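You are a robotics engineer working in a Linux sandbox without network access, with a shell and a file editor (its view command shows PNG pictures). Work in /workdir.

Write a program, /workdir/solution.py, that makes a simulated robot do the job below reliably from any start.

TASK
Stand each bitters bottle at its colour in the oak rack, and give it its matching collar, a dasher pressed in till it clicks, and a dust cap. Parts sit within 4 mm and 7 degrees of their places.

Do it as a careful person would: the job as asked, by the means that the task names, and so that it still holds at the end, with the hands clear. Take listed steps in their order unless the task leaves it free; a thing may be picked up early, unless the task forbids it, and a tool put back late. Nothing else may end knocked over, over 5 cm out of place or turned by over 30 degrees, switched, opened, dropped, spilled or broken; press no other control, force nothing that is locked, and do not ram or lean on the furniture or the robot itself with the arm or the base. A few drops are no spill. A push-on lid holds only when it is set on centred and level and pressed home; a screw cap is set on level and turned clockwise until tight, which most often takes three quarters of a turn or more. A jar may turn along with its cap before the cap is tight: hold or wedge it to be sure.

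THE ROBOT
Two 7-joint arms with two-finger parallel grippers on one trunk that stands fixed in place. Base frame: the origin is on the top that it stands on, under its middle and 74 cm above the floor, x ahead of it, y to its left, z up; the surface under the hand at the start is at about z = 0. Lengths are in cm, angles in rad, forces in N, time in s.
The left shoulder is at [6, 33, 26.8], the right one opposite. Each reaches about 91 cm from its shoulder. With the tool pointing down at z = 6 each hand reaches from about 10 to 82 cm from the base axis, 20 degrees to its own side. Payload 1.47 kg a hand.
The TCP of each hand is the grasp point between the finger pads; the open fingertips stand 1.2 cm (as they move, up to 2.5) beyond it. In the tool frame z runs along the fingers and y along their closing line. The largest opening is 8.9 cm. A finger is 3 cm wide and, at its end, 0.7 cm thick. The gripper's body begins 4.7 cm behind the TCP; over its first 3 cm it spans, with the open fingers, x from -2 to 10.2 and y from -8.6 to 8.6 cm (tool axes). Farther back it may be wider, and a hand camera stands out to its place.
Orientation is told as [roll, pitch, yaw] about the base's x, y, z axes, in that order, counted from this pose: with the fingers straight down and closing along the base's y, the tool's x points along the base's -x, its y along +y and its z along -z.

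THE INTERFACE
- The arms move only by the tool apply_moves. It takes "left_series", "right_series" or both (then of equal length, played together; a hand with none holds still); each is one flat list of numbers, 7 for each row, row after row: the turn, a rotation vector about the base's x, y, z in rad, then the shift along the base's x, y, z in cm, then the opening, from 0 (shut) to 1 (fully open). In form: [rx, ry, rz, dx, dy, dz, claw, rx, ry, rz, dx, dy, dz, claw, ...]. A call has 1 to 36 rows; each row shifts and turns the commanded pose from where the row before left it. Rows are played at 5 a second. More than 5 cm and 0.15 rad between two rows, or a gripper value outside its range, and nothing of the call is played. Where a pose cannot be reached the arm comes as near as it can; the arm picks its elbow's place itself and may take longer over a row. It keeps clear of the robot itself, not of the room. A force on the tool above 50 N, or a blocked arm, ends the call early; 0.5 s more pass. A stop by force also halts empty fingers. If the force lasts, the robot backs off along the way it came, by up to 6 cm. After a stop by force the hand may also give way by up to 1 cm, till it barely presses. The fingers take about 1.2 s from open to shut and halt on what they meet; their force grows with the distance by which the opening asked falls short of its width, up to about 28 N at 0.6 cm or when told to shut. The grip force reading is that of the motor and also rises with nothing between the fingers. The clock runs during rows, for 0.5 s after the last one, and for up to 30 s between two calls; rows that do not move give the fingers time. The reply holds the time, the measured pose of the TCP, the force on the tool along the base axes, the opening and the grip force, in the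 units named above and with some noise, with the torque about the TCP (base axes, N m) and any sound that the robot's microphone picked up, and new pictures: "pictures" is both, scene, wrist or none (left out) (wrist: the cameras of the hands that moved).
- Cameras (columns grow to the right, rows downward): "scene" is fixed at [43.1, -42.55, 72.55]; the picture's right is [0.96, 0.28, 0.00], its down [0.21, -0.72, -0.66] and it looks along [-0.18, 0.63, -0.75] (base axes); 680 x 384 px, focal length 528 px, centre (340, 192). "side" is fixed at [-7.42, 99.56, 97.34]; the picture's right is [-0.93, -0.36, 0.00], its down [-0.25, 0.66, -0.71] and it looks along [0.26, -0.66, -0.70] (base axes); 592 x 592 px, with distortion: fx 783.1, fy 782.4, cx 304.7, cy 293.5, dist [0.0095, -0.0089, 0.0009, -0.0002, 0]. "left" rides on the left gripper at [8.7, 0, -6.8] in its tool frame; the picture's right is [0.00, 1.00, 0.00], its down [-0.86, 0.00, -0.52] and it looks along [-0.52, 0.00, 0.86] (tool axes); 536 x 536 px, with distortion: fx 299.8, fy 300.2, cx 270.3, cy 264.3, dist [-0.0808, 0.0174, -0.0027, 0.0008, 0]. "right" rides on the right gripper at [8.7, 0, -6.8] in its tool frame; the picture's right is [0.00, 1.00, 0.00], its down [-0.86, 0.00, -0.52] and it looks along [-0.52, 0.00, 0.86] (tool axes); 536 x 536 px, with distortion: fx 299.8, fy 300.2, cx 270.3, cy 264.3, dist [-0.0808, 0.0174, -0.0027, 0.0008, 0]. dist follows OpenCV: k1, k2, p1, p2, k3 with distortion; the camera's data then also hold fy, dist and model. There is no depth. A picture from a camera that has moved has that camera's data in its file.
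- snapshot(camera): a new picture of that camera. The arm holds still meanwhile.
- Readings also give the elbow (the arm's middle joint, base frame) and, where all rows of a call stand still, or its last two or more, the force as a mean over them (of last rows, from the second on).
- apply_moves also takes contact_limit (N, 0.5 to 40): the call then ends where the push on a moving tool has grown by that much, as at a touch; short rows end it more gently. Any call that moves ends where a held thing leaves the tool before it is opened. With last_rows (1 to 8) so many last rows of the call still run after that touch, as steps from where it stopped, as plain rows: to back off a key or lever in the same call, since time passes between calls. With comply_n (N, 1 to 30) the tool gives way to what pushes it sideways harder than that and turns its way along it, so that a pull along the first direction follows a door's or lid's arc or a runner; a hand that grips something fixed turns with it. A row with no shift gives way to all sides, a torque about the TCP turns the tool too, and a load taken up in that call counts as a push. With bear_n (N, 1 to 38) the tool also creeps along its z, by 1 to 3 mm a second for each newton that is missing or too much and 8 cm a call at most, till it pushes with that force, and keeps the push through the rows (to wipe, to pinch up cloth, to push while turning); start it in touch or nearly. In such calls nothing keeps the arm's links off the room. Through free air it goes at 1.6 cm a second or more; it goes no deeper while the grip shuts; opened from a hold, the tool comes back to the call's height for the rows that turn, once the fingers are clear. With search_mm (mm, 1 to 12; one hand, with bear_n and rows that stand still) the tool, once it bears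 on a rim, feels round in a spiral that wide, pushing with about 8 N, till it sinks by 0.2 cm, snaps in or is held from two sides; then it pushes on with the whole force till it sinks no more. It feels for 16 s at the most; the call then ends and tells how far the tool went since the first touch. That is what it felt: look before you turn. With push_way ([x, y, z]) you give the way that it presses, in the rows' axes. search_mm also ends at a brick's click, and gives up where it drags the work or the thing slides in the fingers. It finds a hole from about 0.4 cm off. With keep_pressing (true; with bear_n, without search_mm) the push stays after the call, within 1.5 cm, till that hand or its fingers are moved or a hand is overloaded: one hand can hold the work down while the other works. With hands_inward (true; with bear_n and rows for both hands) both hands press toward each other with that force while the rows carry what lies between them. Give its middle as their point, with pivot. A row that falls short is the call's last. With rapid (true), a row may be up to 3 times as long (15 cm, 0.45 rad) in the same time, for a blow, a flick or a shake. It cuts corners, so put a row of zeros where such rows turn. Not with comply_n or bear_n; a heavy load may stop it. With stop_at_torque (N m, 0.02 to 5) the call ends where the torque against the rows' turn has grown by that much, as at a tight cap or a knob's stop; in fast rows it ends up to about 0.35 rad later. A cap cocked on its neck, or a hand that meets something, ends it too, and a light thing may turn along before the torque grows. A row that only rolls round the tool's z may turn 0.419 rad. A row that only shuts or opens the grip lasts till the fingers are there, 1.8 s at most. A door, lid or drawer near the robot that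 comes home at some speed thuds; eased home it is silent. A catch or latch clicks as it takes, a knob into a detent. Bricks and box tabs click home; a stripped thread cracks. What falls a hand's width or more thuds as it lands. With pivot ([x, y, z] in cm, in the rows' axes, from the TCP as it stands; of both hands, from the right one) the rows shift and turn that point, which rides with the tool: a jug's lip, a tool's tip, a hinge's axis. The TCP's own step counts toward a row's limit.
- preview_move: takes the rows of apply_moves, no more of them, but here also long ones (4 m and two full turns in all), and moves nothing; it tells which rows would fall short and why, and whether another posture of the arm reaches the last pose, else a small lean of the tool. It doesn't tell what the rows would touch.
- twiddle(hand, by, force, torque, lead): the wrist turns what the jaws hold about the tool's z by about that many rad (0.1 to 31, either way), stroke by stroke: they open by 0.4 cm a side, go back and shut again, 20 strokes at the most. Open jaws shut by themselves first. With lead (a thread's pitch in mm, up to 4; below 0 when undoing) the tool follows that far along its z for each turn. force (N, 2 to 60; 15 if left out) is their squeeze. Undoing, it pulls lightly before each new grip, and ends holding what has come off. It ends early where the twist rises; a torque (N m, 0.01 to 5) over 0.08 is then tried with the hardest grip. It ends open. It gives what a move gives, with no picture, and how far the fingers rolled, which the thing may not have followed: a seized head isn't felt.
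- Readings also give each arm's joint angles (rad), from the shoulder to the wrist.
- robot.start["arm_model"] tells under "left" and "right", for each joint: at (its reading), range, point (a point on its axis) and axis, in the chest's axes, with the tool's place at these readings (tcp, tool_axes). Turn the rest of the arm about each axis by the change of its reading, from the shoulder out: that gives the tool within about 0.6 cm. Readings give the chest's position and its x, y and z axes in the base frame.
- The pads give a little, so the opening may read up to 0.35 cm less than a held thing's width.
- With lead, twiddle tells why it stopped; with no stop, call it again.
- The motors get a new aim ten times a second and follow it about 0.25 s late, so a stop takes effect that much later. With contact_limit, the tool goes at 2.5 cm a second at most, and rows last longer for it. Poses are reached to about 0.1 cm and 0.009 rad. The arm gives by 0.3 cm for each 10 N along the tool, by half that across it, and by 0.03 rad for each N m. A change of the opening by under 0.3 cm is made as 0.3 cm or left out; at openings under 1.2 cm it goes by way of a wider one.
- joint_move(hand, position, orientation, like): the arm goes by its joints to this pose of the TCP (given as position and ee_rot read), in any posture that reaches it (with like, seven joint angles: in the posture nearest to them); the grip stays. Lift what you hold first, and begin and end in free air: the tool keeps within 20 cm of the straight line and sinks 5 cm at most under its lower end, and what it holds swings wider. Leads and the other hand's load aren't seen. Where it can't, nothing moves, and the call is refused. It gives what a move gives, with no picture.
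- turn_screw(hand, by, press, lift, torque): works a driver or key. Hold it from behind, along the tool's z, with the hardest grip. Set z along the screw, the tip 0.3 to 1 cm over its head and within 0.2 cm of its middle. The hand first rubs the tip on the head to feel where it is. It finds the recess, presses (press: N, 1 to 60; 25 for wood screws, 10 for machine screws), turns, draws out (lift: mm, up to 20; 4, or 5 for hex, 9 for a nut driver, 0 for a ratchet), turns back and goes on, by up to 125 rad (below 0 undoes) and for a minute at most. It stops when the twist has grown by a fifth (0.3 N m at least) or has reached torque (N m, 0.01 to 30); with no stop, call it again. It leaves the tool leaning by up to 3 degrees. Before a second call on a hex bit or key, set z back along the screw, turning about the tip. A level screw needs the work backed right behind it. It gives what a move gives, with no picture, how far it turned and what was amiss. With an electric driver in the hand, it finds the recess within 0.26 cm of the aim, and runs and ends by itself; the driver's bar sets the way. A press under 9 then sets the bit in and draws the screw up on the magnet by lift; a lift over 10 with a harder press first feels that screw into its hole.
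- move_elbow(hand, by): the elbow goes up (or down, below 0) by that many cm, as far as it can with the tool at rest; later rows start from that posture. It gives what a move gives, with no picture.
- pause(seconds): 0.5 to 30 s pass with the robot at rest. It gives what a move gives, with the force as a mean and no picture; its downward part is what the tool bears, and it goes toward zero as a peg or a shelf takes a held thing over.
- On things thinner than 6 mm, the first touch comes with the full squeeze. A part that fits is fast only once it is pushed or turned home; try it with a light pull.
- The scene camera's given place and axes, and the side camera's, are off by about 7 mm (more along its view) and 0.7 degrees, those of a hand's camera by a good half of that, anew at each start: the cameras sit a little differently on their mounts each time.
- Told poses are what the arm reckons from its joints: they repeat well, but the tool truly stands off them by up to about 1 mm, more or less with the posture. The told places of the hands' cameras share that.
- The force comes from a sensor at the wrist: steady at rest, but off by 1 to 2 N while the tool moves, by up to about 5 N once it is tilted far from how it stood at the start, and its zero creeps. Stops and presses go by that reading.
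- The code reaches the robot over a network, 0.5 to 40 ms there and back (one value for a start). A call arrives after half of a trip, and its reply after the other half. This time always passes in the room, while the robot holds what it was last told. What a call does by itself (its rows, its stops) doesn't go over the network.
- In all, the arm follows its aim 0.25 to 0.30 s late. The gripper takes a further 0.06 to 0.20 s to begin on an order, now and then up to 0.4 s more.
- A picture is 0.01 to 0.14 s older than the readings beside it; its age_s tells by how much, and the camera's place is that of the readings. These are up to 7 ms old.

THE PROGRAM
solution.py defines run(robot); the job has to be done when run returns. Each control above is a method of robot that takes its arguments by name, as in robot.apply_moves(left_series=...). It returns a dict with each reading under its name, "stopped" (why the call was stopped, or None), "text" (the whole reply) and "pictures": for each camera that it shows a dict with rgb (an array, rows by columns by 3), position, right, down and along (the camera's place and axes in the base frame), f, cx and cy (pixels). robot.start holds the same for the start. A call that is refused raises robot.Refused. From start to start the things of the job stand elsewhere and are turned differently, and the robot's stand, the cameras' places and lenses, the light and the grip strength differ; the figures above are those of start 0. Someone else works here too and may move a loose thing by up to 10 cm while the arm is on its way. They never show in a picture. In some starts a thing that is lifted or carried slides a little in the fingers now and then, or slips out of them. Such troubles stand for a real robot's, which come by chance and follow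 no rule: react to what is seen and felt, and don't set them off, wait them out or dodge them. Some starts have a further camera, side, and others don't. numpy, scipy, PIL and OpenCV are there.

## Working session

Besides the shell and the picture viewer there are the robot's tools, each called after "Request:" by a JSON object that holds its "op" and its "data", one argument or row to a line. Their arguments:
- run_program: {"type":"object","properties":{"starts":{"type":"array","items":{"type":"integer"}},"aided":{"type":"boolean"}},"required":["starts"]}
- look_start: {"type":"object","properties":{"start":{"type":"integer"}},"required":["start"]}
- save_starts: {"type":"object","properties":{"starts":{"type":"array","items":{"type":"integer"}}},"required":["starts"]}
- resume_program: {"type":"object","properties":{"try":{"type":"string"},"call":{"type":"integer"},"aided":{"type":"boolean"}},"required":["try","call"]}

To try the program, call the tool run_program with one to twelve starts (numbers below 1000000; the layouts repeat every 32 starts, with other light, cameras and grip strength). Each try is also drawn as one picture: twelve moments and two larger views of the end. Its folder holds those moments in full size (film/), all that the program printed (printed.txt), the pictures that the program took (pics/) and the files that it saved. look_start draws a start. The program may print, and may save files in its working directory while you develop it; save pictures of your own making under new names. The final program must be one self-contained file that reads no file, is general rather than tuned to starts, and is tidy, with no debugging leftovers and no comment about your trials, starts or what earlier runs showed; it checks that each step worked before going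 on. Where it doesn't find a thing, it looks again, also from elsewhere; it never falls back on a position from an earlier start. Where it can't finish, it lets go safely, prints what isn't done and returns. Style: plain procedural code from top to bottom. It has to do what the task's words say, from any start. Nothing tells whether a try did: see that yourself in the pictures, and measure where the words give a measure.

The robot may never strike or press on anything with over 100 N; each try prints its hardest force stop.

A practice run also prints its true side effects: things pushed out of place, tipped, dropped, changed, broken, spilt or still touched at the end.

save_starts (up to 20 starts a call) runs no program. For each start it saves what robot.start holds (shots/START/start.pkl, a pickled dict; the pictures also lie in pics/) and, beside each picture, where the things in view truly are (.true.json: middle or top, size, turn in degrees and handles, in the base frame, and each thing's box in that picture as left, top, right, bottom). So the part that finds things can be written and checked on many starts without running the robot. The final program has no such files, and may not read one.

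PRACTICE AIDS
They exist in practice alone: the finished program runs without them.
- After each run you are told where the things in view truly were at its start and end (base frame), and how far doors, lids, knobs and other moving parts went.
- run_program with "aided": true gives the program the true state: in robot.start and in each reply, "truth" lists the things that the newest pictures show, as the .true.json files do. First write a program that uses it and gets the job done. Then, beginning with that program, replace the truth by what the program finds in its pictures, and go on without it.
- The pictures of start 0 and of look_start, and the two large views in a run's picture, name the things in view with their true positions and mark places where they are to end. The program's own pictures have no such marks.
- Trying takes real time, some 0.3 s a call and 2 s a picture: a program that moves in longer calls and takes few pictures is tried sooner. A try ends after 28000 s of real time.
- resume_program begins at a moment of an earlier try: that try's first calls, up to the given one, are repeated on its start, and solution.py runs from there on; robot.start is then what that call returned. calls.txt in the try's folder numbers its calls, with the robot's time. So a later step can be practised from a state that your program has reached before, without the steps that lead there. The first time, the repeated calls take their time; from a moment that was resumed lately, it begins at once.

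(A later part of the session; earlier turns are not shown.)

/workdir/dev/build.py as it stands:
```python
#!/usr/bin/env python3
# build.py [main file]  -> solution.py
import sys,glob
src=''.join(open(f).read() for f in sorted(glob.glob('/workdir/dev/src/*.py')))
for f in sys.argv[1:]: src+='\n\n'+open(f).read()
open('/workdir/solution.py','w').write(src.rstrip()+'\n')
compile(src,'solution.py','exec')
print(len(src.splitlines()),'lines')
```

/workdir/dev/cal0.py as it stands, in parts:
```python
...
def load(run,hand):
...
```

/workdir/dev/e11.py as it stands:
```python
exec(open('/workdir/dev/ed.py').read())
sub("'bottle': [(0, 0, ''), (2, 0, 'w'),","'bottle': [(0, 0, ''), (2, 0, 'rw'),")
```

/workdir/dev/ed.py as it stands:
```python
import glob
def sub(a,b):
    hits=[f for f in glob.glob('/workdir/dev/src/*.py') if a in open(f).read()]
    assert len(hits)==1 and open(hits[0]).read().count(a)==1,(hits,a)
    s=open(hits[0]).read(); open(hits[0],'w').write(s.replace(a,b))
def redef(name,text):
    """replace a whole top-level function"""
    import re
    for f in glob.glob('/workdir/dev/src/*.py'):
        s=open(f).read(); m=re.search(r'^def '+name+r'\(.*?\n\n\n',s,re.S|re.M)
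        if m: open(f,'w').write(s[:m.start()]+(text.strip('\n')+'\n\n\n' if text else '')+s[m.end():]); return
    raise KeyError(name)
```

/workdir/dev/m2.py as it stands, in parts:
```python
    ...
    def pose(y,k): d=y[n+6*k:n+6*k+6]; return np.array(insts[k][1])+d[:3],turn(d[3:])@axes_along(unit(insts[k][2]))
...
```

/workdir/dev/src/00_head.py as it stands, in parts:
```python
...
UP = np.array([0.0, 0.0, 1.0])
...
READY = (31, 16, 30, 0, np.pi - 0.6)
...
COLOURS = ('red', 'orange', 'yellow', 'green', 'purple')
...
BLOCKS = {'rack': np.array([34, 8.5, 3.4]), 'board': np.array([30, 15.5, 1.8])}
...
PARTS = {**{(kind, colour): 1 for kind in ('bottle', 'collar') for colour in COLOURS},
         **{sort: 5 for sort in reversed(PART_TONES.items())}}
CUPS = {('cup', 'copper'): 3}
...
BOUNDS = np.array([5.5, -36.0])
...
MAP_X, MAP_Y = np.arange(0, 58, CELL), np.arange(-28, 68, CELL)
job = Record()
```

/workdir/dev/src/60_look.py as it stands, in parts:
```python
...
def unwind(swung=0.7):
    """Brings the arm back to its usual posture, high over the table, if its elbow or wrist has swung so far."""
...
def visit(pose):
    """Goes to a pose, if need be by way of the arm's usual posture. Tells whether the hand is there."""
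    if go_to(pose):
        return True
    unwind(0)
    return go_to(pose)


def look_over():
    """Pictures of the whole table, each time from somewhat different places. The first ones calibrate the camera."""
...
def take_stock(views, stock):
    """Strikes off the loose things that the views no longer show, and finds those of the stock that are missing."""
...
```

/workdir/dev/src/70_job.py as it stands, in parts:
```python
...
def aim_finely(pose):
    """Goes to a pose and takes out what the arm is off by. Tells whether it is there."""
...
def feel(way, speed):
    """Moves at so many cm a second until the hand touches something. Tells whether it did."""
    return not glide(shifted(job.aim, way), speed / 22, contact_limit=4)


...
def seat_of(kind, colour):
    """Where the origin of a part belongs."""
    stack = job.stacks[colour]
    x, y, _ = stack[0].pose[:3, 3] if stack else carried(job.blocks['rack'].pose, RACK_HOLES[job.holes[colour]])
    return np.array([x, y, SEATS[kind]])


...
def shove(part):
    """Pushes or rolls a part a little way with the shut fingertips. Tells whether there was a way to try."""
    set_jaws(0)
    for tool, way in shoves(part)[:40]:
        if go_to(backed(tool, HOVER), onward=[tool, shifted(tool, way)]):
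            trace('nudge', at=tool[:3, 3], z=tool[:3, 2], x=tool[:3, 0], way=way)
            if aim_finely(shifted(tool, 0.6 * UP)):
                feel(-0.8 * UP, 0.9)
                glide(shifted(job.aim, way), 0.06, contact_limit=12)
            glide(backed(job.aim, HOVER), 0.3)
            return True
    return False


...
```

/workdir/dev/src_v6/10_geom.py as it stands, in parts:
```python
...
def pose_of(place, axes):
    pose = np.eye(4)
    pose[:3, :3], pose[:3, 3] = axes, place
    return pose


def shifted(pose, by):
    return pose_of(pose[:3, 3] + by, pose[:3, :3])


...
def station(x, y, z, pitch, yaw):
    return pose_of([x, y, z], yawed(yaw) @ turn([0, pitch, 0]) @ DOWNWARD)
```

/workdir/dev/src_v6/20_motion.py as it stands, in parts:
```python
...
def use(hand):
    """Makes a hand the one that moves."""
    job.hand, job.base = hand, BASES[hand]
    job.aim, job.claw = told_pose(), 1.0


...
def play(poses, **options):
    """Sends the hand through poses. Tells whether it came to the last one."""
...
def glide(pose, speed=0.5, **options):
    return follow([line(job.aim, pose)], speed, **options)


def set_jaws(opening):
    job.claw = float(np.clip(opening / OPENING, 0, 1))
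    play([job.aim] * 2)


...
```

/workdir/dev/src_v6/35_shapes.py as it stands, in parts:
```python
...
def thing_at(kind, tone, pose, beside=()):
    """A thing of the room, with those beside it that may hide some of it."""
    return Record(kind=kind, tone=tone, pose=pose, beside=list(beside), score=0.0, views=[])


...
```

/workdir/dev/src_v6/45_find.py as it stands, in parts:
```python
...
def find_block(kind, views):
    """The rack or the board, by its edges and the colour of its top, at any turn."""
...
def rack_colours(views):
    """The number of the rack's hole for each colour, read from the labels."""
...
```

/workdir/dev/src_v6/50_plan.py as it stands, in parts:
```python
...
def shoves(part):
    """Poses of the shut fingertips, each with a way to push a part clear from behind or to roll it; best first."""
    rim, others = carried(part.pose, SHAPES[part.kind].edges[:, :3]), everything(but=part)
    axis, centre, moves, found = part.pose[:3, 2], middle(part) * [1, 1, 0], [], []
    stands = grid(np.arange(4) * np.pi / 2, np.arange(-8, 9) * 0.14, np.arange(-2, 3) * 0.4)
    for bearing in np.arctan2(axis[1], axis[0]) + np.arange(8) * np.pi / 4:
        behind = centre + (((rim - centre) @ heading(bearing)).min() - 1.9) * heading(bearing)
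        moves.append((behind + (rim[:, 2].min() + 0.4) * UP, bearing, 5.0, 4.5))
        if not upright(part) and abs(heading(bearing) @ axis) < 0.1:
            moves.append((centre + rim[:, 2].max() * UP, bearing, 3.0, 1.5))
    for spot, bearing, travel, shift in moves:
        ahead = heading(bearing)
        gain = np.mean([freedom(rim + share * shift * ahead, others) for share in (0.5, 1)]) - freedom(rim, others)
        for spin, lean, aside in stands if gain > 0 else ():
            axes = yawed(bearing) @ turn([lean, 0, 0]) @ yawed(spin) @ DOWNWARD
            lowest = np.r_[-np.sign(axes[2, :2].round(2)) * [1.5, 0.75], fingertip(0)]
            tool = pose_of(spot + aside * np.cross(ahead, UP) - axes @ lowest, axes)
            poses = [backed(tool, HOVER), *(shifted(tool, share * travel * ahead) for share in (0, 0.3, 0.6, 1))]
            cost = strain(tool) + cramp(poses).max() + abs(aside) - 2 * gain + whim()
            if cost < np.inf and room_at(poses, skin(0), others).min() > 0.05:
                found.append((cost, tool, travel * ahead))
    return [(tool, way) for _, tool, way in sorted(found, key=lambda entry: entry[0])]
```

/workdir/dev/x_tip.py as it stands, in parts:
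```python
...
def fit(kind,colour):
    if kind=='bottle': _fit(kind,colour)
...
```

```bash
cd /workdir/dev && grep -n -A18 "^def nudge\|^def roll" src_v5/70_job.py; grep -n -A22 "^def rolls" src_v5/50_plan.py; grep -n "nudge" ../runs/024_start3/trace.txt | head -3 | cut -c1-120; python3 - <<'EOF'
import pickle,numpy as np
np.set_printoptions(precision=2,suppress=True,linewidth=200)
S=pickle.load(open('/workdir/runs/024_start3/log.pkl','rb'))['state']
print(S[(S[:,0]>=259)&(S[:,0]<=265)][:,:9]); print(S[(S[:,0]>=290)&(S[:,0]<=295)][:,:9])
EOF
```

```text
211:def roll_clear(part):
212-    """Rolls a lying part a little way, with the shut fingertips on its top. Tells whether there was a way to try."""
213-    set_jaws(0)
214-    for tool, way in rolls(part)[:30]:
215-        if go_to(backed(tool, HOVER), onward=[tool, shifted(tool, way)]):
216-            trace('nudge', z=tool[:3, 2], x=tool[:3, 0], way=way)
217-            if aim_finely(shifted(tool, 0.6 * UP)) and feel(-UP, 0.9):
218-                play([shifted(job.aim, -0.08 * UP)])
219-                glide(shifted(job.aim, way), 0.06)
220-            glide(backed(job.aim, HOVER), 0.3)
221-            return True
222-    return False
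223-
224-
225-def loosen(parts):
226-    """Moves one of some parts to where it is easier to take. Gives the spot, or None if there is no way to."""
227-    for part in parts:
228-        hold = plan_move(part, resting_poses(part), 2)
229-        if hold:
222:def rolls(part):
223-    """Poses in which the shut fingertips rest on a lying part, each with a way to roll it clear; best first."""
224-    top = np.r_[middle(part)[:2], part.pose[2, 3] + depth_of(part.kind, -np.arcsin(part.pose[2, 2]))]
225-    rim, others, found = carried(part.pose, SHAPES[part.kind].edges[:, :3]) + 0.1 * UP, everything(but=part), []
226-    for way in np.outer([-3, 3], unit(np.cross(part.pose[:3, 2], UP))):
227-        gain = sum(min(gap_to(other, rim + way / 2).min(), 1.8) - min(gap_to(other, rim).min(), 1.8) for other in others)
228-        for lean, yaw in grid([0, -0.3, 0.3, -0.55, 0.55, -0.8, 0.8], np.arange(24) * np.pi / 12):
229-            axes = yawed(yaw) @ turn([lean, 0, 0]) @ DOWNWARD
230-            tool = pose_of(top - axes @ [0, -0.75 * np.sign(lean), fingertip(0)], axes)
231-            poses = [backed(tool, HOVER), tool, shifted(tool, way / 2), shifted(tool, way)]
232-            cost = strain(tool) + cramp(poses).max() - 3 * gain - abs(way @ axes[:, 0]) + whim()
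233-            if gain > -0.2 and cost < np.inf and room_at(poses, skin(0), others).min() > 0.05:
234-                found.append((cost, tool, way))
235-    return [(tool, way) for _, tool, way in sorted(found, key=lambda entry: entry[0])]
236-
237-
13:[177|76] nudge at=[39.09,12.98,2.85] z=[0.0,0.0,-1.0] x=[1.0,-0.04,0.0] way=[-0.19,-5.0,0.0]
73:[550|259] nudge at=[38.72,1.47,6.53] z=[0.0,0.0,-1.0] x=[1.0,-0.04,0.0] way=[-3.0,0.12,0.0]
79:[631|290] nudge at=[38.87,1.49,6.41] z=[0.0,0.0,-1.0] x=[-0.07,-1.0,0.0] way=[-2.99,0.21,0.0]
[[259.   549.9   38.59   1.51  10.38  -0.1    0.    -0.4    0.  ]
 [260.   551.5   38.64   1.52   6.96  -0.3    0.    -0.1    0.  ]
 [261.   552.2   38.71   1.47   7.02  -0.2    0.    -0.3    0.  ]
 [262.   553.    38.71   1.43   7.15  -0.2    0.    -0.4    0.  ]
 [263.   555.1   38.72   1.46   6.41  -0.3   -0.1   -0.5    0.  ]
 [264.   558.6   35.74   1.55   6.38  -0.2    0.    -0.4    0.  ]
 [265.   560.6   35.71   1.49  10.41  -0.3   -0.1   -0.4    0.  ]]
[[290.   631.1   38.89   1.47  10.18  -0.3   -0.3   -0.5    0.  ]
 [291.   632.6   38.86   1.49   6.77  -0.3   -0.1   -0.5    0.  ]
 [292.   633.4   38.86   1.5    6.99  -0.4   -0.3   -0.5    0.  ]
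 [293.   635.5   38.91   1.48   6.37  -0.1   -0.2   -0.3    0.  ]
 [294.   639.    35.88   1.7    6.4   -0.1   -0.4   -0.6    0.  ]
 [295.   641.    35.91   1.72  10.39  -0.4   -0.1   -0.5    0.  ]]
```

```bash
cd /workdir/dev && cat > e12.py <<'EOF'
exec(open('/workdir/dev/ed.py').read())
sub("(rim[:, 2].min() + 0.4) * UP","(rim[:, 2].min() + 0.3) * UP")
sub("centre + rim[:, 2].max() * UP, bearing","centre + (rim[:, 2].max() - 0.45) * UP, bearing")
sub('''            if aim_finely(shifted(tool, 0.6 * UP)):
                feel(-0.8 * UP, 0.9)
''','''            if aim_finely(shifted(tool, UP)):
                if feel(-UP, 0.9):
                    play([shifted(job.aim, -0.08 * UP)])
''')
EOF
python3 e12.py; cat > x_res2.py <<'EOF'
def _run(robot):
    job.robot, job.reply, job.load, job.clicked = robot, robot.start, None, False
    job.white, job.mount, job.calibrated, job.looks = np.float32([200, 200, 200]), np.zeros(6), False, 0
    job.blocks, job.holes, job.sheet, job.fence = {}, {}, 52.0, MAP_Y[0]
    job.loose, job.stacks = [], {colour: [] for colour in COLOURS}
    job.misses, job.dice = 0, np.random.default_rng(0)
    use('left'); job.round=0; job.doubted=[]
    glide(shifted(job.aim,[0,0,6])); set_jaws(8.8); unwind(0)
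    views=look_over()
    for kind in BLOCKS: job.blocks[kind]=find_block(kind,views)
    job.sheet, job.fence = job.blocks['rack'].pose[:2, 3] + BOUNDS
    job.holes = rack_colours(views)
    for colour in COLOURS[:4]:
        p=thing_at('bottle',colour,pose_of(seat_of('bottle',colour),np.eye(3))); p.home=True
        job.stacks[colour].append(p)
    take_stock(views,{**PARTS,**CUPS})
    fit('bottle','purple')
    visit(station(*READY))
    print(len(job.stacks['purple']))
EOF
python3 build.py x_dev.py x_res2.py
```

```text
1662 lines
```

Request:
{"op": "resume_program", "data": {
  "try": "024_start3",
  "call": 250,
  "aided": true
}}

```text
start 3: the program ran to its end; ended at 832 s after 138 calls; force stops 0; side effects: none; picture: runs/025_start3/film.png
truly, at the start (base frame, cm): oak bitters rack middle [45.6, 14.2, 1.7], turned -93.0 degrees; red bitters bottle middle [32.3, -5.1, 5.2], turned 170.0 degrees; red collar middle [35.1, 14.8, 2.5], turned -169.0 degrees; black dust cap middle [27.2, 37.4, 1.1], turned 135.0 degrees; orange bitters bottle middle [43.2, -8.2, 5.2], turned -150.0 degrees; orange collar middle [34.5, 33.5, 2.5], turned -90.0 degrees; black dust cap middle [25.6, 27.7, 2.9], turned -177.0 degrees; yellow bitters bottle middle [25.2, 0.6, 5.2], turned -89.0 degrees; yellow collar middle [38.7, 9.6, 0.7], turned -90.0 degrees; black dust cap middle [16.1, 19.8, 1.1], turned 142.0 degrees; green bitters bottle middle [15.1, -6.6, 5.2], turned -164.0 degrees; green collar middle [34.5, 21.5, 2.5], turned -90.0 degrees; black dust cap middle [14.9, 15.1, 1.1], turned -168.0 degrees; purple bitters bottle middle [35.1, 2.3, 5.2], turned -105.0 degrees; purple collar middle [36.0, 27.1, 2.5], turned -167.0 degrees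; black dust cap middle [18.7, 9.6, 1.1], turned 159.0 degrees
truly, at the end (base frame, cm): oak bitters rack middle [45.6, 14.2, 1.7], turned -93.0 degrees; red bitters bottle middle [47.1, 27.3, 6.4], turned -145.0 degrees; red collar middle [35.1, 14.8, 2.5], turned -169.0 degrees; black dust cap middle [27.2, 37.4, 1.1], turned 135.0 degrees; orange bitters bottle middle [46.8, 20.7, 6.4], turned -120.0 degrees; orange collar middle [34.5, 33.5, 2.5], turned -90.0 degrees; black dust cap middle [25.6, 27.7, 2.9], turned -177.0 degrees; yellow bitters bottle middle [46.5, 14.2, 6.4], turned -57.0 degrees; yellow collar middle [38.3, 16.5, 0.7], turned -122.0 degrees; black dust cap middle [16.1, 19.8, 1.1], turned 142.0 degrees; green bitters bottle middle [46.1, 7.5, 6.4], turned -119.0 degrees; green collar middle [34.5, 21.5, 2.5], turned -90.0 degrees; black dust cap middle [14.9, 15.1, 1.1], turned -168.0 degrees; purple bitters bottle middle [45.9, 1.0, 6.4], turned -111.0 degrees; purple collar middle [36.0, 27.1, 2.5], turned -167.0 degrees; black dust cap middle [18.7, 9.6, 1.1], turned 159.0 degrees
1
```

```bash
cd /workdir/dev && grep "DROPPED\| try \|examine\| plan \| pick \|loosen\|nudge\|! \|put_down\|carry\|probe\|sits" ../runs/025_start3/trace.txt | sed 's/bottle\///; s/kind=bottle //; s/views[0-9]*-[0-9]* [0-9]*s //' | cut -c1-150 | head -40
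```

```text
[560|35] try colour=purple attempt=0 part=purple@[38.68,1.44,1.99]a[0.04,1.0,0.01]s0.63
[606|45] examine True purple@[38.72,1.5,2.01]a[0.04,1.0,0.01]s0.52
[606|45] plan hold=None
[630|48] nudge at=[38.72,1.5,6.0] z=[0.0,0.0,-1.0] x=[1.0,-0.04,0.0] way=[-3.0,0.12,0.0]
[641|55] loosen [38.72,1.5,2.01]
[663|67] try colour=purple attempt=1 part=purple@[38.71,1.34,2.0]a[0.07,1.0,0.0]s0.59
[689|77] examine True purple@[38.81,1.38,1.99]a[0.06,1.0,0.0]s0.59
[697|80] plan hold=None
[715|83] nudge at=[38.81,1.38,5.97] z=[0.0,0.0,-1.0] x=[1.0,-0.06,0.0] way=[-3.0,0.17,0.0]
[726|90] loosen [38.81,1.38,1.99]
[748|102] try colour=purple attempt=2 part=purple@[37.67,1.39,2.0]a[0.09,1.0,0.01]s0.61
[773|112] examine True purple@[37.69,1.46,2.06]a[0.08,1.0,0.01]s0.56
[781|117] plan hold=cost3.58 z[0.46,-0.29,-0.84] x[0.21,0.95,-0.22] grip[-4.99,-0.0,3.84][0.97,-0.0,-0.26] w4.0/5.4
[805|126] pick True purple@[37.68,1.67,2.02]a[0.06,1.0,0.03]s0.56 w3.88
[814|129] carry True z[0.96,-0.1,-0.26] x[0.26,-0.03,0.97]
[822|133] probe number=0 height=0.19 touched=True
[826|136] sits target=purple@[45.75,1.06,6.41]as0.50 d=[0.08,0.32,0.01] r=[-0.0,0.0,0.0]
```

```bash
cd /workdir/dev && cp -r src src_v7 && python3 build.py x_dev.py
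```

```text
1641 lines
```

Request:
{"op": "run_program", "data": {
  "starts": [112,124,21,58,61,144],
  "aided": true
}}

```text
start 112: the program ran to its end; ended at 1329 s after 758 calls; force stops 0; side effects: db cap orange on the floor; picture: runs/026_start112/film.png
truly, at the start (base frame, cm): oak bitters rack middle [45.1, 14.9, 1.7], turned -86.0 degrees; red bitters bottle middle [29.3, -3.5, 5.2], turned -108.0 degrees; red collar middle [29.3, 16.3, 2.5], turned -100.0 degrees; black dust cap middle [18.8, 40.4, 1.1], turned 69.0 degrees; orange bitters bottle middle [45.5, -7.9, 5.2], turned -66.0 degrees; orange collar middle [37.4, 38.0, 0.7], turned 101.0 degrees; black dust cap middle [15.3, 27.5, 0.8], turned -93.0 degrees; yellow bitters bottle middle [16.5, -2.3, 5.2], turned 41.0 degrees; yellow collar middle [28.3, 10.3, 2.5], turned -100.0 degrees; black dust cap middle [16.2, 25.2, 0.8], turned -94.0 degrees; green bitters bottle middle [32.1, -10.4, 5.2], turned -118.0 degrees; green collar middle [30.3, 22.2, 2.5], turned -100.0 degrees; black dust cap middle [17.4, 19.4, 2.9], turned 54.0 degrees; purple bitters bottle middle [35.8, 1.2, 5.2], turned -86.0 degrees; purple collar middle [30.8, 27.1, 2.5], turned -102.0 degrees; black dust cap middle [23.8, 3.6, 1.1], turned 145.0 degrees
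truly, at the end (base frame, cm): oak bitters rack middle [45.1, 14.9, 1.7], turned -86.0 degrees; red bitters bottle middle [45.3, 28.2, 6.4], turned -59.0 degrees; red collar middle [45.4, 28.1, 9.9], turned -69.0 degrees; black dust cap middle [46.1, 14.9, 13.7], turned 68.0 degrees; orange bitters bottle middle [45.7, 21.6, 6.4], turned -37.0 degrees; orange collar middle [45.8, 21.6, 9.9], turned 71.0 degrees; black dust cap middle [49.9, 0.4, -73.1], turned -83.0 degrees; yellow bitters bottle middle [46.1, 14.9, 6.4], turned 86.0 degrees; yellow collar middle [46.0, 15.0, 9.9], turned -83.0 degrees; black dust cap middle [1.6, 26.5, 0.9], turned 46.0 degrees; green bitters bottle middle [46.5, 8.4, 6.4], turned -88.0 degrees; green collar middle [46.6, 8.4, 9.9], turned -98.0 degrees; black dust cap middle [46.6, 8.5, 13.7], turned 69.0 degrees; purple bitters bottle middle [46.9, 1.8, 6.4], turned -67.0 degrees; purple collar middle [46.9, 1.8, 9.9], turned -130.0 degrees; black dust cap middle [47.0, 1.8, 13.7], turned 160.0 degrees
Not done: the cap for red is not fitted; the cap for orange is not fitted.

start 124: the program ran to its end; ended at 1409 s after 753 calls; force stops 0; side effects: none; picture: runs/026_start124/film.png
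truly, at the start (base frame, cm): oak bitters rack middle [46.1, 24.2, 1.7], turned -89.0 degrees; red bitters bottle middle [24.3, 6.0, 5.2], turned -23.0 degrees; red collar middle [35.5, 23.8, 2.5], turned -180.0 degrees; black dust cap middle [18.5, 42.5, 0.8], turned -108.0 degrees; orange bitters bottle middle [29.0, -0.6, 5.2], turned -166.0 degrees; orange collar middle [35.4, 49.6, 1.5], turned -28.0 degrees; black dust cap middle [17.7, 40.6, 0.8], turned 151.0 degrees; yellow bitters bottle middle [9.7, 8.6, 5.2], turned 180.0 degrees; yellow collar middle [33.5, 19.4, 2.5], turned 172.0 degrees; black dust cap middle [15.1, 30.4, 1.1], turned -139.0 degrees; green bitters bottle middle [16.3, 14.1, 5.2], turned 1.0 degrees; green collar middle [33.4, 33.8, 2.5], turned -90.0 degrees; black dust cap middle [18.7, 24.5, 1.1], turned 65.0 degrees; purple bitters bottle middle [35.8, 10.0, 5.2], turned -99.0 degrees; purple collar middle [33.4, 39.8, 2.5], turned -90.0 degrees; black dust cap middle [20.9, 19.6, 2.9], turned -113.0 degrees
truly, at the end (base frame, cm): oak bitters rack middle [46.1, 24.2, 1.7], turned -89.0 degrees; red bitters bottle middle [46.8, 37.4, 6.4], turned 37.0 degrees; red collar middle [46.8, 37.4, 9.9], turned -150.0 degrees; black dust cap middle [46.9, 37.4, 13.7], turned -11.0 degrees; orange bitters bottle middle [46.9, 30.8, 6.4], turned -123.0 degrees; orange collar middle [46.9, 30.9, 9.9], turned -79.0 degrees; black dust cap middle [46.9, 30.9, 13.7], turned -51.0 degrees; yellow bitters bottle middle [47.0, 24.3, 6.4], turned -120.0 degrees; yellow collar middle [47.0, 24.2, 9.9], turned -160.0 degrees; black dust cap middle [47.2, 17.6, 13.7], turned -169.0 degrees; green bitters bottle middle [47.2, 17.6, 6.4],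 turned 31.0 degrees; green collar middle [47.2, 17.5, 9.9], turned -105.0 degrees; black dust cap middle [47.0, 24.3, 13.7], turned 50.0 degrees; purple bitters bottle middle [47.2, 11.0, 6.4], turned -84.0 degrees; purple collar middle [47.2, 11.0, 9.9], turned -135.0 degrees; black dust cap middle [47.3, 11.1, 13.7], turned -98.0 degrees
All five bottles are complete.

start 21: the program ran to its end; ended at 920 s after 535 calls; force stops 0; side effects: none; picture: runs/026_start21/film.png
truly, at the start (base frame, cm): oak bitters rack middle [44.5, 13.0, 1.7], turned -90.0 degrees; red bitters bottle middle [25.4, -5.9, 5.2], turned -18.0 degrees; red collar middle [34.5, 15.5, 2.5], turned -90.0 degrees; black dust cap middle [19.5, 36.5, 1.1], turned -85.0 degrees; orange bitters bottle middle [34.7, -9.3, 5.2], turned 38.0 degrees; orange collar middle [39.8, 35.5, 0.7], turned -124.0 degrees; black dust cap middle [19.3, 29.7, 1.1], turned 79.0 degrees; yellow bitters bottle middle [20.6, 3.0, 5.2], turned -91.0 degrees; yellow collar middle [34.5, 9.5, 2.5], turned -90.0 degrees; black dust cap middle [16.4, 24.1, 1.1], turned 75.0 degrees; green bitters bottle middle [11.6, 6.7, 5.2], turned -64.0 degrees; green collar middle [34.5, 21.5, 2.5], turned -90.0 degrees; black dust cap middle [22.8, 13.4, 2.9], turned -156.0 degrees; purple bitters bottle middle [33.6, -1.3, 5.2], turned -87.0 degrees; purple collar middle [36.1, 27.5, 2.5], turned 13.0 degrees; black dust cap middle [23.5, 9.5, 2.9], turned -90.0 degrees
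truly, at the end (base frame, cm): oak bitters rack middle [44.5, 13.0, 1.7], turned -90.0 degrees; red bitters bottle middle [45.5, 26.2, 6.4], turned 42.0 degrees; red collar middle [45.6, 26.3, 9.9], turned -60.0 degrees; black dust cap middle [45.5, 6.4, 13.7], turned -115.0 degrees; orange bitters bottle middle [45.5, 19.5, 6.4], turned 83.0 degrees; orange collar middle [45.5, 19.5, 9.9], turned -154.0 degrees; black dust cap middle [45.5, 19.5, 13.7], turned 76.0 degrees; yellow bitters bottle middle [45.4, 13.0, 6.4], turned -60.0 degrees; yellow collar middle [45.5, 12.9, 9.9], turned -75.0 degrees; black dust cap middle [45.5, 26.2, 13.7], turned 104.0 degrees; green bitters bottle middle [45.5, 6.4, 6.4], turned -20.0 degrees; green collar middle [45.6, 6.3, 9.9], turned -105.0 degrees; black dust cap middle [45.5, -0.3, 13.7], turned -141.0 degrees; purple bitters bottle middle [45.4, -0.3, 6.4], turned -73.0 degrees; purple collar middle [45.5, -0.3, 9.9], turned -14.0 degrees; black dust cap middle [45.4, 12.9, 13.7], turned -60.0 degrees
All five bottles are complete.

start 58: the program ran to its end; ended at 916 s after 532 calls; force stops 0; side effects: none; picture: runs/026_start58/film.png
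truly, at the start (base frame, cm): oak bitters rack middle [44.9, 12.8, 1.7], turned -89.0 degrees; red bitters bottle middle [29.5, -2.8, 5.2], turned -90.0 degrees; red collar middle [34.5, 15.5, 2.5], turned -90.0 degrees; black dust cap middle [20.1, 38.4, 1.1], turned 44.0 degrees; orange bitters bottle middle [34.6, -9.9, 5.2], turned 144.0 degrees; orange collar middle [34.6, 35.2, 2.5], turned 88.0 degrees; black dust cap middle [19.7, 30.2, 1.1], turned -87.0 degrees; yellow bitters bottle middle [21.9, 1.2, 5.2], turned -90.0 degrees; yellow collar middle [38.5, 9.9, 0.7], turned -26.0 degrees; black dust cap middle [14.0, 22.8, 1.1], turned 6.0 degrees; green bitters bottle middle [11.9, 0.0, 5.2], turned -10.0 degrees; green collar middle [33.7, 20.2, 2.5], turned -98.0 degrees; black dust cap middle [18.4, 15.1, 1.1], turned -163.0 degrees; purple bitters bottle middle [36.1, 2.5, 5.2], turned -101.0 degrees; purple collar middle [34.5, 27.5, 2.5], turned -90.0 degrees; black dust cap middle [17.9, 11.6, 1.1], turned -65.0 degrees
truly, at the end (base frame, cm): oak bitters rack middle [44.9, 12.8, 1.7], turned -89.0 degrees; red bitters bottle middle [45.6, 26.0, 6.4], turned -45.0 degrees; red collar middle [45.7, 26.0, 9.9], turned -60.0 degrees; black dust cap middle [45.9, 12.7, 13.7], turned 59.0 degrees; orange bitters bottle middle [45.8, 19.4, 6.4], turned -171.0 degrees; orange collar middle [45.8, 19.4, 9.9], turned 58.0 degrees; black dust cap middle [45.6, 26.0, 13.7], turned -87.0 degrees; yellow bitters bottle middle [45.9, 12.8, 6.4], turned -60.0 degrees; yellow collar middle [46.0, 12.7, 9.9], turned 19.0 degrees; black dust cap middle [45.8, 19.4, 13.7], turned 20.0 degrees; green bitters bottle middle [45.9, 6.2, 6.4], turned -11.0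 degrees; green collar middle [46.0, 6.1, 9.9], turned -113.0 degrees; black dust cap middle [45.9, 6.1, 13.7], turned -178.0 degrees; purple bitters bottle middle [46.0, -0.5, 6.4], turned -101.0 degrees; purple collar middle [46.1, -0.4, 9.9], turned -122.0 degrees; black dust cap middle [46.0, -0.5, 13.7], turned -50.0 degrees
All five bottles are complete.

start 61: the program ran to its end; ended at 1080 s after 615 calls; force stops 0; side effects: none; picture: runs/026_start61/film.png
truly, at the start (base frame, cm): oak bitters rack middle [44.5, 23.0, 1.7], turned -90.0 degrees; red bitters bottle middle [32.3, 1.0, 5.2], turned -11.0 degrees; red collar middle [36.6, 24.7, 2.5], turned -32.0 degrees; black dust cap middle [16.2, 44.1, 1.1], turned 120.0 degrees; orange bitters bottle middle [29.2, 7.2, 5.2], turned -99.0 degrees; orange collar middle [38.8, 43.3, 0.7], turned 112.0 degrees; black dust cap middle [19.1, 40.3, 1.1], turned 154.0 degrees; yellow bitters bottle middle [15.6, 15.8, 5.2], turned 29.0 degrees; yellow collar middle [38.0, 18.7, 1.4], turned 92.0 degrees; black dust cap middle [16.5, 28.7, 1.1], turned 5.0 degrees; green bitters bottle middle [25.1, -0.2, 5.2], turned 29.0 degrees; green collar middle [34.5, 31.5, 2.5], turned -90.0 degrees; black dust cap middle [17.6, 23.8, 1.1], turned -95.0 degrees; purple bitters bottle middle [35.5, 8.0, 5.2], turned -3.0 degrees; purple collar middle [34.5, 37.5, 2.5], turned -90.0 degrees; black dust cap middle [25.1, 17.7, 2.9], turned -133.0 degrees
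truly, at the end (base frame, cm): oak bitters rack middle [44.5, 23.0, 1.7], turned -90.0 degrees; red bitters bottle middle [45.4, 36.2, 6.4], turned 50.0 degrees; red collar middle [45.4, 36.2, 9.9], turned -17.0 degrees; black dust cap middle [45.5, 36.2, 13.7], turned 105.0 degrees; orange bitters bottle middle [45.4, 29.6, 6.4], turned -54.0 degrees; orange collar middle [45.4, 29.6, 9.9], turned 96.0 degrees; black dust cap middle [45.5, 9.9, 13.7], turned 108.0 degrees; yellow bitters bottle middle [45.5, 22.9, 6.4], turned 58.0 degrees; yellow collar middle [45.5, 22.9, 9.9], turned -93.0 degrees; black dust cap middle [45.5, 22.9, 13.7], turned -13.0 degrees; green bitters bottle middle [45.5, 16.4, 6.4], turned 59.0 degrees; green collar middle [45.5, 16.4, 9.9], turned -105.0 degrees; black dust cap middle [45.5, 16.4, 13.7], turned -80.0 degrees; purple bitters bottle middle [45.5, 9.9, 6.4], turned 12.0 degrees; purple collar middle [45.5, 9.8, 9.9], turned -135.0 degrees; black dust cap middle [45.4, 29.7, 13.7], turned -103.0 degrees
All five bottles are complete.

start 144: the program ran to its end; ended at 1264 s after 694 calls; force stops 0; side effects: none; picture: runs/026_start144/film.png
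truly, at the start (base frame, cm): oak bitters rack middle [45.1, 14.9, 1.7], turned -86.0 degrees; red bitters bottle middle [29.3, -3.5, 5.2], turned -108.0 degrees; red collar middle [29.3, 16.3, 2.5], turned -100.0 degrees; black dust cap middle [18.8, 40.4, 1.1], turned 69.0 degrees; orange bitters bottle middle [45.5, -7.9, 5.2], turned -66.0 degrees; orange collar middle [37.4, 38.0, 0.7], turned 101.0 degrees; black dust cap middle [15.3, 27.5, 0.8], turned -93.0 degrees; yellow bitters bottle middle [16.5, -2.3, 5.2], turned 41.0 degrees; yellow collar middle [28.3, 10.3, 2.5], turned -100.0 degrees; black dust cap middle [16.2, 25.2, 0.8], turned -94.0 degrees; green bitters bottle middle [32.1, -10.4, 5.2], turned -118.0 degrees; green collar middle [30.3, 22.2, 2.5], turned -100.0 degrees; black dust cap middle [17.4, 19.4, 2.9], turned 54.0 degrees; purple bitters bottle middle [35.8, 1.2, 5.2], turned -86.0 degrees; purple collar middle [30.8, 27.1, 2.5], turned -102.0 degrees; black dust cap middle [23.8, 3.6, 1.1], turned 145.0 degrees
truly, at the end (base frame, cm): oak bitters rack middle [45.1, 14.9, 1.7], turned -86.0 degrees; red bitters bottle middle [45.2, 28.1, 6.4], turned -63.0 degrees; red collar middle [45.3, 28.1, 9.9], turned -69.0 degrees; black dust cap middle [46.0, 15.0, 13.7], turned 69.0 degrees; orange bitters bottle middle [45.6, 21.6, 6.4], turned -36.0 degrees; orange collar middle [45.6, 21.5, 9.9], turned 71.0 degrees; black dust cap middle [45.2, 28.1, 13.7], turned 1.0 degrees; yellow bitters bottle middle [46.0, 15.0, 6.4], turned 86.0 degrees; yellow collar middle [46.0, 15.0, 9.9], turned -85.0 degrees; black dust cap middle [45.5, 21.6, 13.7], turned -134.0 degrees; green bitters bottle middle [46.4, 8.4, 6.4], turned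 -88.0 degrees; green collar middle [46.5, 8.4, 9.9], turned -100.0 degrees; black dust cap middle [46.4, 8.4, 13.7], turned 69.0 degrees; purple bitters bottle middle [46.9, 1.9, 6.4], turned -71.0 degrees; purple collar middle [47.0, 1.9, 9.9], turned -132.0 degrees; black dust cap middle [46.9, 1.9, 13.7], turned 161.0 degrees
All five bottles are complete.
```

```bash
cd /workdir/dev && python3 an.py '026_start*' | grep -v "survey v" | cut -c1-170
```

```text
===== 026_start112
[88|44]   ! ['stopped in row 6 (left hand): the held thing left the tool'] w 0.0
[93|46] pick v10-11 12s False bottle/purple@[35.7,1.2,5.2]as0.64 w3.4
[116|58] look_for v11-15 15s wanted {('cup', 'copper'): 2} collar/orange@[37.4,38.0,0.65]as0.55 cap@[16.3,25.3,0.85]a[1.0,-0.04,-0.01]s0.70 cap@[15.3,27.5,0.82]a[-0.98,0.
[116|58] try bottle purple #1 bottle/purple@[35.8,0.9,5.2]as0.69
[479|243] grip collar/yellow@[45.9,14.9,16.5]as0.69 d=[-0.02,0,-0.2] r=[0,0,-0.0]
[878|513] pick v75-76 4s False cap@[18.8,40.5,1.1]as0.78 w3.1
[899|525] look_for v76-80 13s wanted {('cup', 'copper'): 2} cap@[16.3,25.3,0.72]a[1.0,-0.07,0.02]s0.70 cap@[15.3,27.4,0.73]a[-1.0,0.03,-0.02]s0.73
[899|525] try cap yellow #1 cap@[15.3,27.4,0.73]a[-1.0,0.03,-0.02]s0.73
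[899|525] way votes=0.14
[899|525] plan hold=False
[899|525] try cap yellow #2 cap@[16.3,25.3,0.72]a[1.0,-0.07,0.02]s0.70
[899|525] way votes=0.00
[899|525] plan hold=False
[933|540] put_down v81-81 10s [31.9,-1.1,-0.08]
[933|540] loosen v80-81 25s [31.9,-1.1,-0.08]
[956|552] look_for v81-85 14s wanted {('cup', 'copper'): 2} cap@[16.3,25.3,0.72]a[1.0,-0.07,0.02]s0.70 cap@[15.3,27.4,0.73]a[-1.0,0.03,-0.02]s0.73
[956|552] try cap yellow #3 cap@[31.9,-1.0,1.1]as0.79
[990|572] try cap orange #1 cap@[16.3,25.3,0.72]a[1.0,-0.07,0.02]s0.70
[1001|575] nudge at=[16.3,25.3,4.0] z=[-0.53,0.04,-0.85] x=[0.85,-0.06,-0.53] way=[-0.22,-3.0,0.0]
[1006|581]   ! ['heard: thud, thud'] w 0.0
[1012|582] loosen v88-88 16s [16.3,25.3,0.72]
[1032|594] look_for v88-92 14s wanted {('cap', 'black'): 1, ('cup', 'copper'): 2} cap@[1.4,26.6,0.8]a[-0.72,0.7,-0.05]s0.77
[1032|594] try cap orange #2 cap@[1.4,26.6,0.8]a[-0.72,0.7,-0.05]s0.77
[1035|595] loosen v92-92 3s None
[1038|596] loosen v92-92 3s None
[1123|644] sits cap@[45.9,21.3,13.7]as0.05 d=[0.27,-0.27,0.01] r=[0,0,0.0]
[1146|654] sits cap@[45.5,27.8,13.6]as0.06 d=[0.28,-0.3,-0.01] r=[0,0,0.0]
[1206|694] examine v124-124 0s False cap@[1.5,26.6,0.83]a[-0.73,0.68,-0.09]s0.61
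[1281|736] plan hold=None
[1301|746] plan hold=None
[1329|758] end 1173 {'red': 3, 'orange': 3, 'yellow': 4, 'green': 4, 'purple': 4}

skipped 18 click N 19.1 elbow zmin 29.4 Fmax 32.0 views 143
===== 026_start124
[204|106]   ! ['stopped in row 7 (left hand): the held thing left the tool'] w 0.0
[208|108] pick v19-20 12s False bottle/orange@[29.0,-0.65,5.2]as0.70 w3.4
[232|120] look_for v20-24 15s wanted {('cup', 'copper'): 1} collar/orange@[35.4,49.6,1.4]a[0.3,0.73,0.62]s0.64 collar/purple@[33.4,39.7,2.5]as0.52 cap@[15.1,30.3,1.1]as0.
[232|120] try bottle orange #1 bottle/orange@[29.0,-0.53,5.2]as0.63
[699|342] grip collar/orange@[46.8,30.8,15.9]as0.66 d=[-0.21,0,0.24] r=[0,1.0,-0.0]
[988|528] seat bottle/red@[46.8,37.4,6.4]as0.25 d=[0,-0.01,0.01] r=[0,0,0.0]
[1117|610] plan hold=None
[1117|610] try cap orange #1 cap@[17.7,40.6,0.79]a[-0.46,-0.88,-0.07]s0.61
[1117|610] way votes=0.00
[1117|610] plan hold=False
[1148|626] put_down v103-103 10s [30.0,11.1,1.7]
[1148|626] loosen v102-103 23s [30.0,11.1,1.7]
[1173|638] look_for v103-107 17s wanted {('cup', 'copper'): 1} cap@[18.5,42.5,0.78]a[-0.95,0.3,-0.01]s0.60 cap@[29.9,10.9,0.83]a[-0.05,-1.0,-0.06]s0.68
[1173|638] try cap orange #2 cap@[29.9,10.9,0.83]a[-0.05,-1.0,-0.06]s0.68
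[1260|683] plan hold=None
[1296|700] put_down v117-117 15s [29.4,9.7,1.8]
[1296|700] loosen v116-117 29s [29.4,9.7,1.8]
[1320|712] look_for v117-121 14s wanted {('cup', 'copper'): 1} cap@[29.4,9.9,0.86]a[0.72,0.7,-0.01]s0.70
[1320|712] try cap red #1 cap@[29.4,9.9,0.86]a[0.72,0.7,-0.01]s0.70
[1372|735] seat dasher@[46.8,37.3,12.3]as0.30 d=[-0.03,-0.02,0.01] r=[0,0,0.0]
[1409|753] end 1192 {'red': 4, 'orange': 4, 'yellow': 4, 'green': 4, 'purple': 4}

skipped 0 click N 26.3 elbow zmin 34.39 Fmax 29.9 views 130
===== 026_start144
[841|486] plan hold=None
[841|486] try cap orange #1 cap@[16.3,25.3,0.9]a[1.0,-0.08,-0.02]s0.59
[841|486] way votes=0.00
[841|486] plan hold=False
[854|489] nudge at=[17.0,25.2,3.8] z=[-0.53,0.04,-0.85] x=[0.08,1.0,0.0] way=[-0.24,-3.0,0.0]
[865|496] loosen v70-70 20s [16.3,25.3,0.9]
[883|508] look_for v70-74 16s wanted {('cup', 'copper'): 2} cap@[15.3,27.4,0.8]a[-1.0,0.05,-0.03]s0.77 cap@[16.2,25.0,0.84]a[0.99,-0.11,-0.05]s0.65
[883|508] try cap orange #2 cap@[15.3,27.4,0.8]a[-1.0,0.05,-0.03]s0.77
[883|508] plan hold=None
[899|511] nudge at=[16.2,27.4,3.4] z=[-0.74,0.04,-0.67] x=[-0.05,-1.0,0.0] way=[0.14,3.0,0.0]
[910|518] loosen v74-74 19s [15.3,27.4,0.8]
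[934|533] look_for v74-78 17s wanted {('cup', 'copper'): 2} cap@[16.2,25.0,0.83]a[0.99,-0.11,-0.01]s0.65 cap@[15.4,28.3,0.83]a[-0.99,0.11,0.0]s0.75
[958|543] way votes=0.00
[958|543] plan hold=False
[992|559] put_down v82-82 9s [31.3,-0.29,0.7]
[1151|641] put_down v99-99 10s [32.6,-0.38,1.8]
[1175|653] try cap red #1 cap@[32.2,-0.35,0.89]a[-0.69,-0.73,-0.01]s0.71
[1264|694] end 1098 {'red': 4, 'orange': 4, 'yellow': 4, 'green': 4, 'purple': 4}

skipped 7 click N 20.8 elbow zmin 35.61 Fmax 26.4 views 112
===== 026_start21
[185|93] probe bottle number=0 height=0.27 touched=True []
[694|398] seat bottle/red@[45.4,26.2,6.4]as0.30 d=[0.01,0.07,0.01] r=[0,0,0.0]
[704|405] sits dasher@[45.4,26.2,12.4]as0.31 d=[0.01,0.05,0.11] r=[0,0,0.0]
[920|535] end 878 {'red': 4, 'orange': 4, 'yellow': 4, 'green': 4, 'purple': 4}

skipped 0 click N 19.0 elbow zmin 47.59 Fmax 29.6 views 76
===== 026_start58
[916|532] end 877 {'red': 4, 'orange': 4, 'yellow': 4, 'green': 4, 'purple': 4}

skipped 0 click N 22.7 elbow zmin 49.6 Fmax 31.8 views 76
===== 026_start61
[719|409] grip dasher@[45.4,36.1,17.2]as0.37 d=[-0.26,0.01,0.28] r=[0,0,0.0]
[719|409] seat bottle/red@[45.3,36.1,6.4]as0.00 d=[0,0,0.0] r=[0,0,0.0]
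[723|414] seat bottle/red@[45.3,36.2,6.4]as0.20 d=[-0.02,0.06,0.01] r=[0,0,0.0]
[730|420] carry v61-61 6s False z[0,0,-1.0] x[0.83,-0.56,0.0]
[749|426] put_down v61-61 23s [30.0,7.4,1.2]
[790|457] try dasher red #1 dasher@[30.8,5.6,1.3]a[-0.02,-1.0,0.0]s0.53
[1080|615] end 1005 {'red': 4, 'orange': 4, 'yellow': 4, 'green': 4, 'purple': 4}

skipped 0 click N 14.1 elbow zmin 45.89 Fmax 29.5 views 95
```

```bash
cd /workdir/dev && python3 - <<'EOF'
import pickle,numpy as np
np.set_printoptions(precision=2,suppress=True,linewidth=200)
S=pickle.load(open('/workdir/runs/026_start112/log.pkl','rb'))['state']
print(S[(S[:,0]>=575)&(S[:,0]<=582)][:,:9])
S=pickle.load(open('/workdir/runs/026_start144/log.pkl','rb'))['state']
print(S[(S[:,0]>=489)&(S[:,0]<=496)][:,:9]);print(S[(S[:,0]>=511)&(S[:,0]<=518)][:,:9])
EOF
grep -n "nudge" ../runs/01[5-9]*/trace.txt | cut -c1-150; grep -B3 -A1 "pick views75" ../runs/026_start112/trace.txt | cut -c1-200; grep "nudge\|look_for\| try kind=cap\|put_down" ../runs/026_start144/trace.txt | sed -n 1,30p | cut -c1-220
```

```text
[[ 575.   1000.9    18.29   25.15    7.43    0.     -0.3     0.1     0.  ]
 [ 576.   1002.4    16.28   25.25    5.03    0.3    -0.3     0.1     0.  ]
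 [ 577.   1003.2    16.3    25.25    5.04    0.2    -0.4     0.1     0.  ]
 [ 578.   1003.9    16.27   25.24    4.94    0.3    -0.4     0.1     0.  ]
 [ 579.   1005.6    16.22   25.33    4.42   -0.4    -0.4     0.5     0.  ]
 [ 580.   1006.4    16.25   25.33    4.43    0.1    -0.4     0.2     0.  ]
 [ 581.   1009.9    16.05   22.35    4.39    0.4    -0.5     0.1     0.  ]
 [ 582.   1011.9    18.2    22.19    7.79    0.3    -0.2     0.3     0.  ]]
[[489.   853.5   19.08  25.09   7.15   0.9   -1.    -1.5    0.  ]
 [490.   855.1   16.96  25.27   4.75   1.    -0.9   -1.6    0.  ]
 [491.   855.9   16.97  25.27   4.76   0.7   -0.9   -1.5    0.  ]
 [492.   856.7   17.    25.12   4.73   0.9   -0.8   -1.5    0.  ]
 [493.   859.    17.    25.13   3.95   1.    -0.9   -1.1    0.  ]
 [494.   859.8   16.99  25.13   3.94   0.4   -0.7    2.2    0.  ]
 [495.   863.4   16.72  22.2    3.96   0.2   -0.1    3.4    0.  ]
 [496.   865.4   18.85  21.96   7.31   0.6   -0.8   -1.8    0.  ]]
[[511.   898.8   19.09  27.23   6.1    1.3   -1.2   -2.     0.  ]
 [512.   900.4   16.22  27.36   4.43   1.4   -1.2   -2.1    0.  ]
 [513.   901.2   16.11  27.4    4.41   1.3   -1.3   -2.1    0.  ]
 [514.   902.    16.19  27.35   4.39   1.5   -1.1   -2.     0.  ]
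 [515.   904.    16.18  27.36   3.73   0.9   -1.2   -1.5    0.  ]
 [516.   904.8   16.18  27.36   3.73   1.    -0.7    2.2    0.  ]
 [517.   908.4   16.33  30.29   3.64   1.3   -1.5   -2.     0.  ]
 [518.   910.4   19.29  30.2    6.31   1.1   -1.1   -2.4    0.  ]]
../runs/017_start12/trace.txt:184:[733|416] nudge z=[0.0,0.0,-1.0] x=[-0.5,-0.87,0.0] way=[-1.5,-2.6,0.0]
../runs/017_start48/trace.txt:255:[936|557] nudge z=[-0.34,-0.34,-0.88] x=[0.71,-0.71,0.0] way=[0.0,3.0,0.0]
../runs/017_start48/trace.txt:262:[986|588] nudge z=[-0.12,0.46,-0.88] x=[0.97,0.26,0.0] way=[0.0,3.0,0.0]
../runs/017_start60/trace.txt:234:[917|523] nudge z=[-0.0,-0.48,-0.88] x=[1.0,-0.0,0.0] way=[-2.6,1.5,0.0]
../runs/017_start60/trace.txt:243:[998|561] nudge z=[0.0,-0.48,-0.88] x=[-1.0,0.0,0.0] way=[-1.5,2.6,0.0]
../runs/017_start60/trace.txt:251:[1073|596] nudge z=[-0.0,-0.48,-0.88] x=[1.0,-0.0,0.0] way=[-1.5,2.6,0.0]
../runs/017_start60/trace.txt:260:[1151|634] nudge z=[-0.0,-0.72,-0.7] x=[1.0,-0.0,0.0] way=[-2.6,1.5,0.0]
../runs/017_start60/trace.txt:269:[1233|672] nudge z=[0.0,-0.48,-0.88] x=[-1.0,0.0,0.0] way=[-2.6,1.5,0.0]
../runs/017_start60/trace.txt:277:[1309|707] nudge z=[0.12,-0.46,-0.88] x=[0.97,0.26,0.0] way=[-2.6,1.5,0.0]
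../runs/017_start60/trace.txt:284:[1375|738] nudge z=[0.19,-0.69,-0.7] x=[0.97,0.26,0.0] way=[-3.0,0.0,0.0]
../runs/017_start60/trace.txt:293:[1453|776] nudge z=[0.24,-0.42,-0.88] x=[0.87,0.5,0.0] way=[-3.0,0.0,0.0]
../runs/017_start60/trace.txt:300:[1519|808] nudge z=[0.36,-0.62,-0.7] x=[0.87,0.5,0.0] way=[-2.6,-1.5,0.0]
../runs/018_start80/trace.txt:240:[834|509] nudge z=[-0.5,0.14,-0.85] x=[-0.26,-0.97,0.0] way=[-0.19,-2.99,0.0]
[870|508] examine views75-75 0s True cap/black@[18.77,40.53,1.1]as0.78
[870|510] plan hold=cost1.06 z[-0.45,0.21,-0.87] x[0.79,-0.36,-0.5] grip[1.4,-0.0,3.02][-0.5,0.0,-0.87] w1.7/3.1
[878|513] last target=cap/black@[18.87,40.43,1.1]as0.45 d=[0.1,-0.1,0.0] r=[0.0,0.0,0.0]
[878|513] pick views75-76 4s False cap/black@[18.77,40.53,1.1]as0.78 w3.07
[899|525] look_for views76-80 13s wanted {('cup', 'copper'): 2} odd: cap/black@[16.3,25.26,0.72]a[1.0,-0.07,0.02]s0.70 cap/black@[15.29,27.45,0.73]a[-1.0,0.03,-0.02]s0.73
[736|423] try kind=cap colour=purple attempt=0 part=cap/black@[23.76,3.63,1.1]as0.79
[770|444] try kind=cap colour=green attempt=0 part=cap/black@[17.36,19.39,2.9]as0.78
[806|465] try kind=cap colour=yellow attempt=0 part=cap/black@[18.76,40.42,1.1]as0.77
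[841|486] try kind=cap colour=orange attempt=0 part=cap/black@[15.33,27.43,0.77]a[-1.0,0.05,-0.02]s0.67
[841|486] try kind=cap colour=orange attempt=1 part=cap/black@[16.34,25.26,0.9]a[1.0,-0.08,-0.02]s0.59
[854|489] nudge at=[17.0,25.21,3.77] z=[-0.53,0.04,-0.85] x=[0.08,1.0,0.0] way=[-0.24,-2.99,0.0]
[883|508] look_for views70-74 16s wanted {('cup', 'copper'): 2} odd: cap/black@[15.27,27.4,0.8]a[-1.0,0.05,-0.03]s0.77 cap/black@[16.16,25.03,0.84]a[0.99,-0.11,-0.05]s0.65
[883|508] try kind=cap colour=orange attempt=2 part=cap/black@[15.27,27.4,0.8]a[-1.0,0.05,-0.03]s0.77
[899|511] nudge at=[16.18,27.36,3.41] z=[-0.74,0.04,-0.67] x=[-0.05,-1.0,0.0] way=[0.14,3.0,0.0]
[934|533] look_for views74-78 17s wanted {('cup', 'copper'): 2} odd: cap/black@[16.16,24.97,0.83]a[0.99,-0.11,-0.01]s0.65 cap/black@[15.38,28.29,0.83]a[-0.99,0.11,0.0]s0.75
[934|533] try kind=cap colour=orange attempt=3 part=cap/black@[16.16,24.97,0.83]a[0.99,-0.11,-0.01]s0.65
[992|559] put_down views82-82 9s [31.28,-0.29,0.7]
[1019|574] look_for views82-86 18s wanted {('cup', 'copper'): 2} odd: cap/black@[15.38,28.29,0.83]a[-0.99,0.11,0.0]s0.75 cap/black@[31.89,-1.06,0.86]a[-0.72,0.7,0.01]s0.72
[1019|574] try kind=cap colour=orange attempt=4 part=cap/black@[31.89,-1.06,0.86]a[-0.72,0.7,0.01]s0.72
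[1104|616] try kind=cap colour=red attempt=0 part=cap/black@[15.38,28.29,0.83]a[-0.99,0.11,0.0]s0.75
[1151|641] put_down views99-99 10s [32.58,-0.38,1.83]
[1175|653] look_for views99-103 18s wanted {('cup', 'copper'): 2} odd: cap/black@[32.22,-0.35,0.89]a[-0.69,-0.73,-0.01]s0.71
[1175|653] try kind=cap colour=red attempt=1 part=cap/black@[32.22,-0.35,0.89]a[-0.69,-0.73,-0.01]s0.71
```

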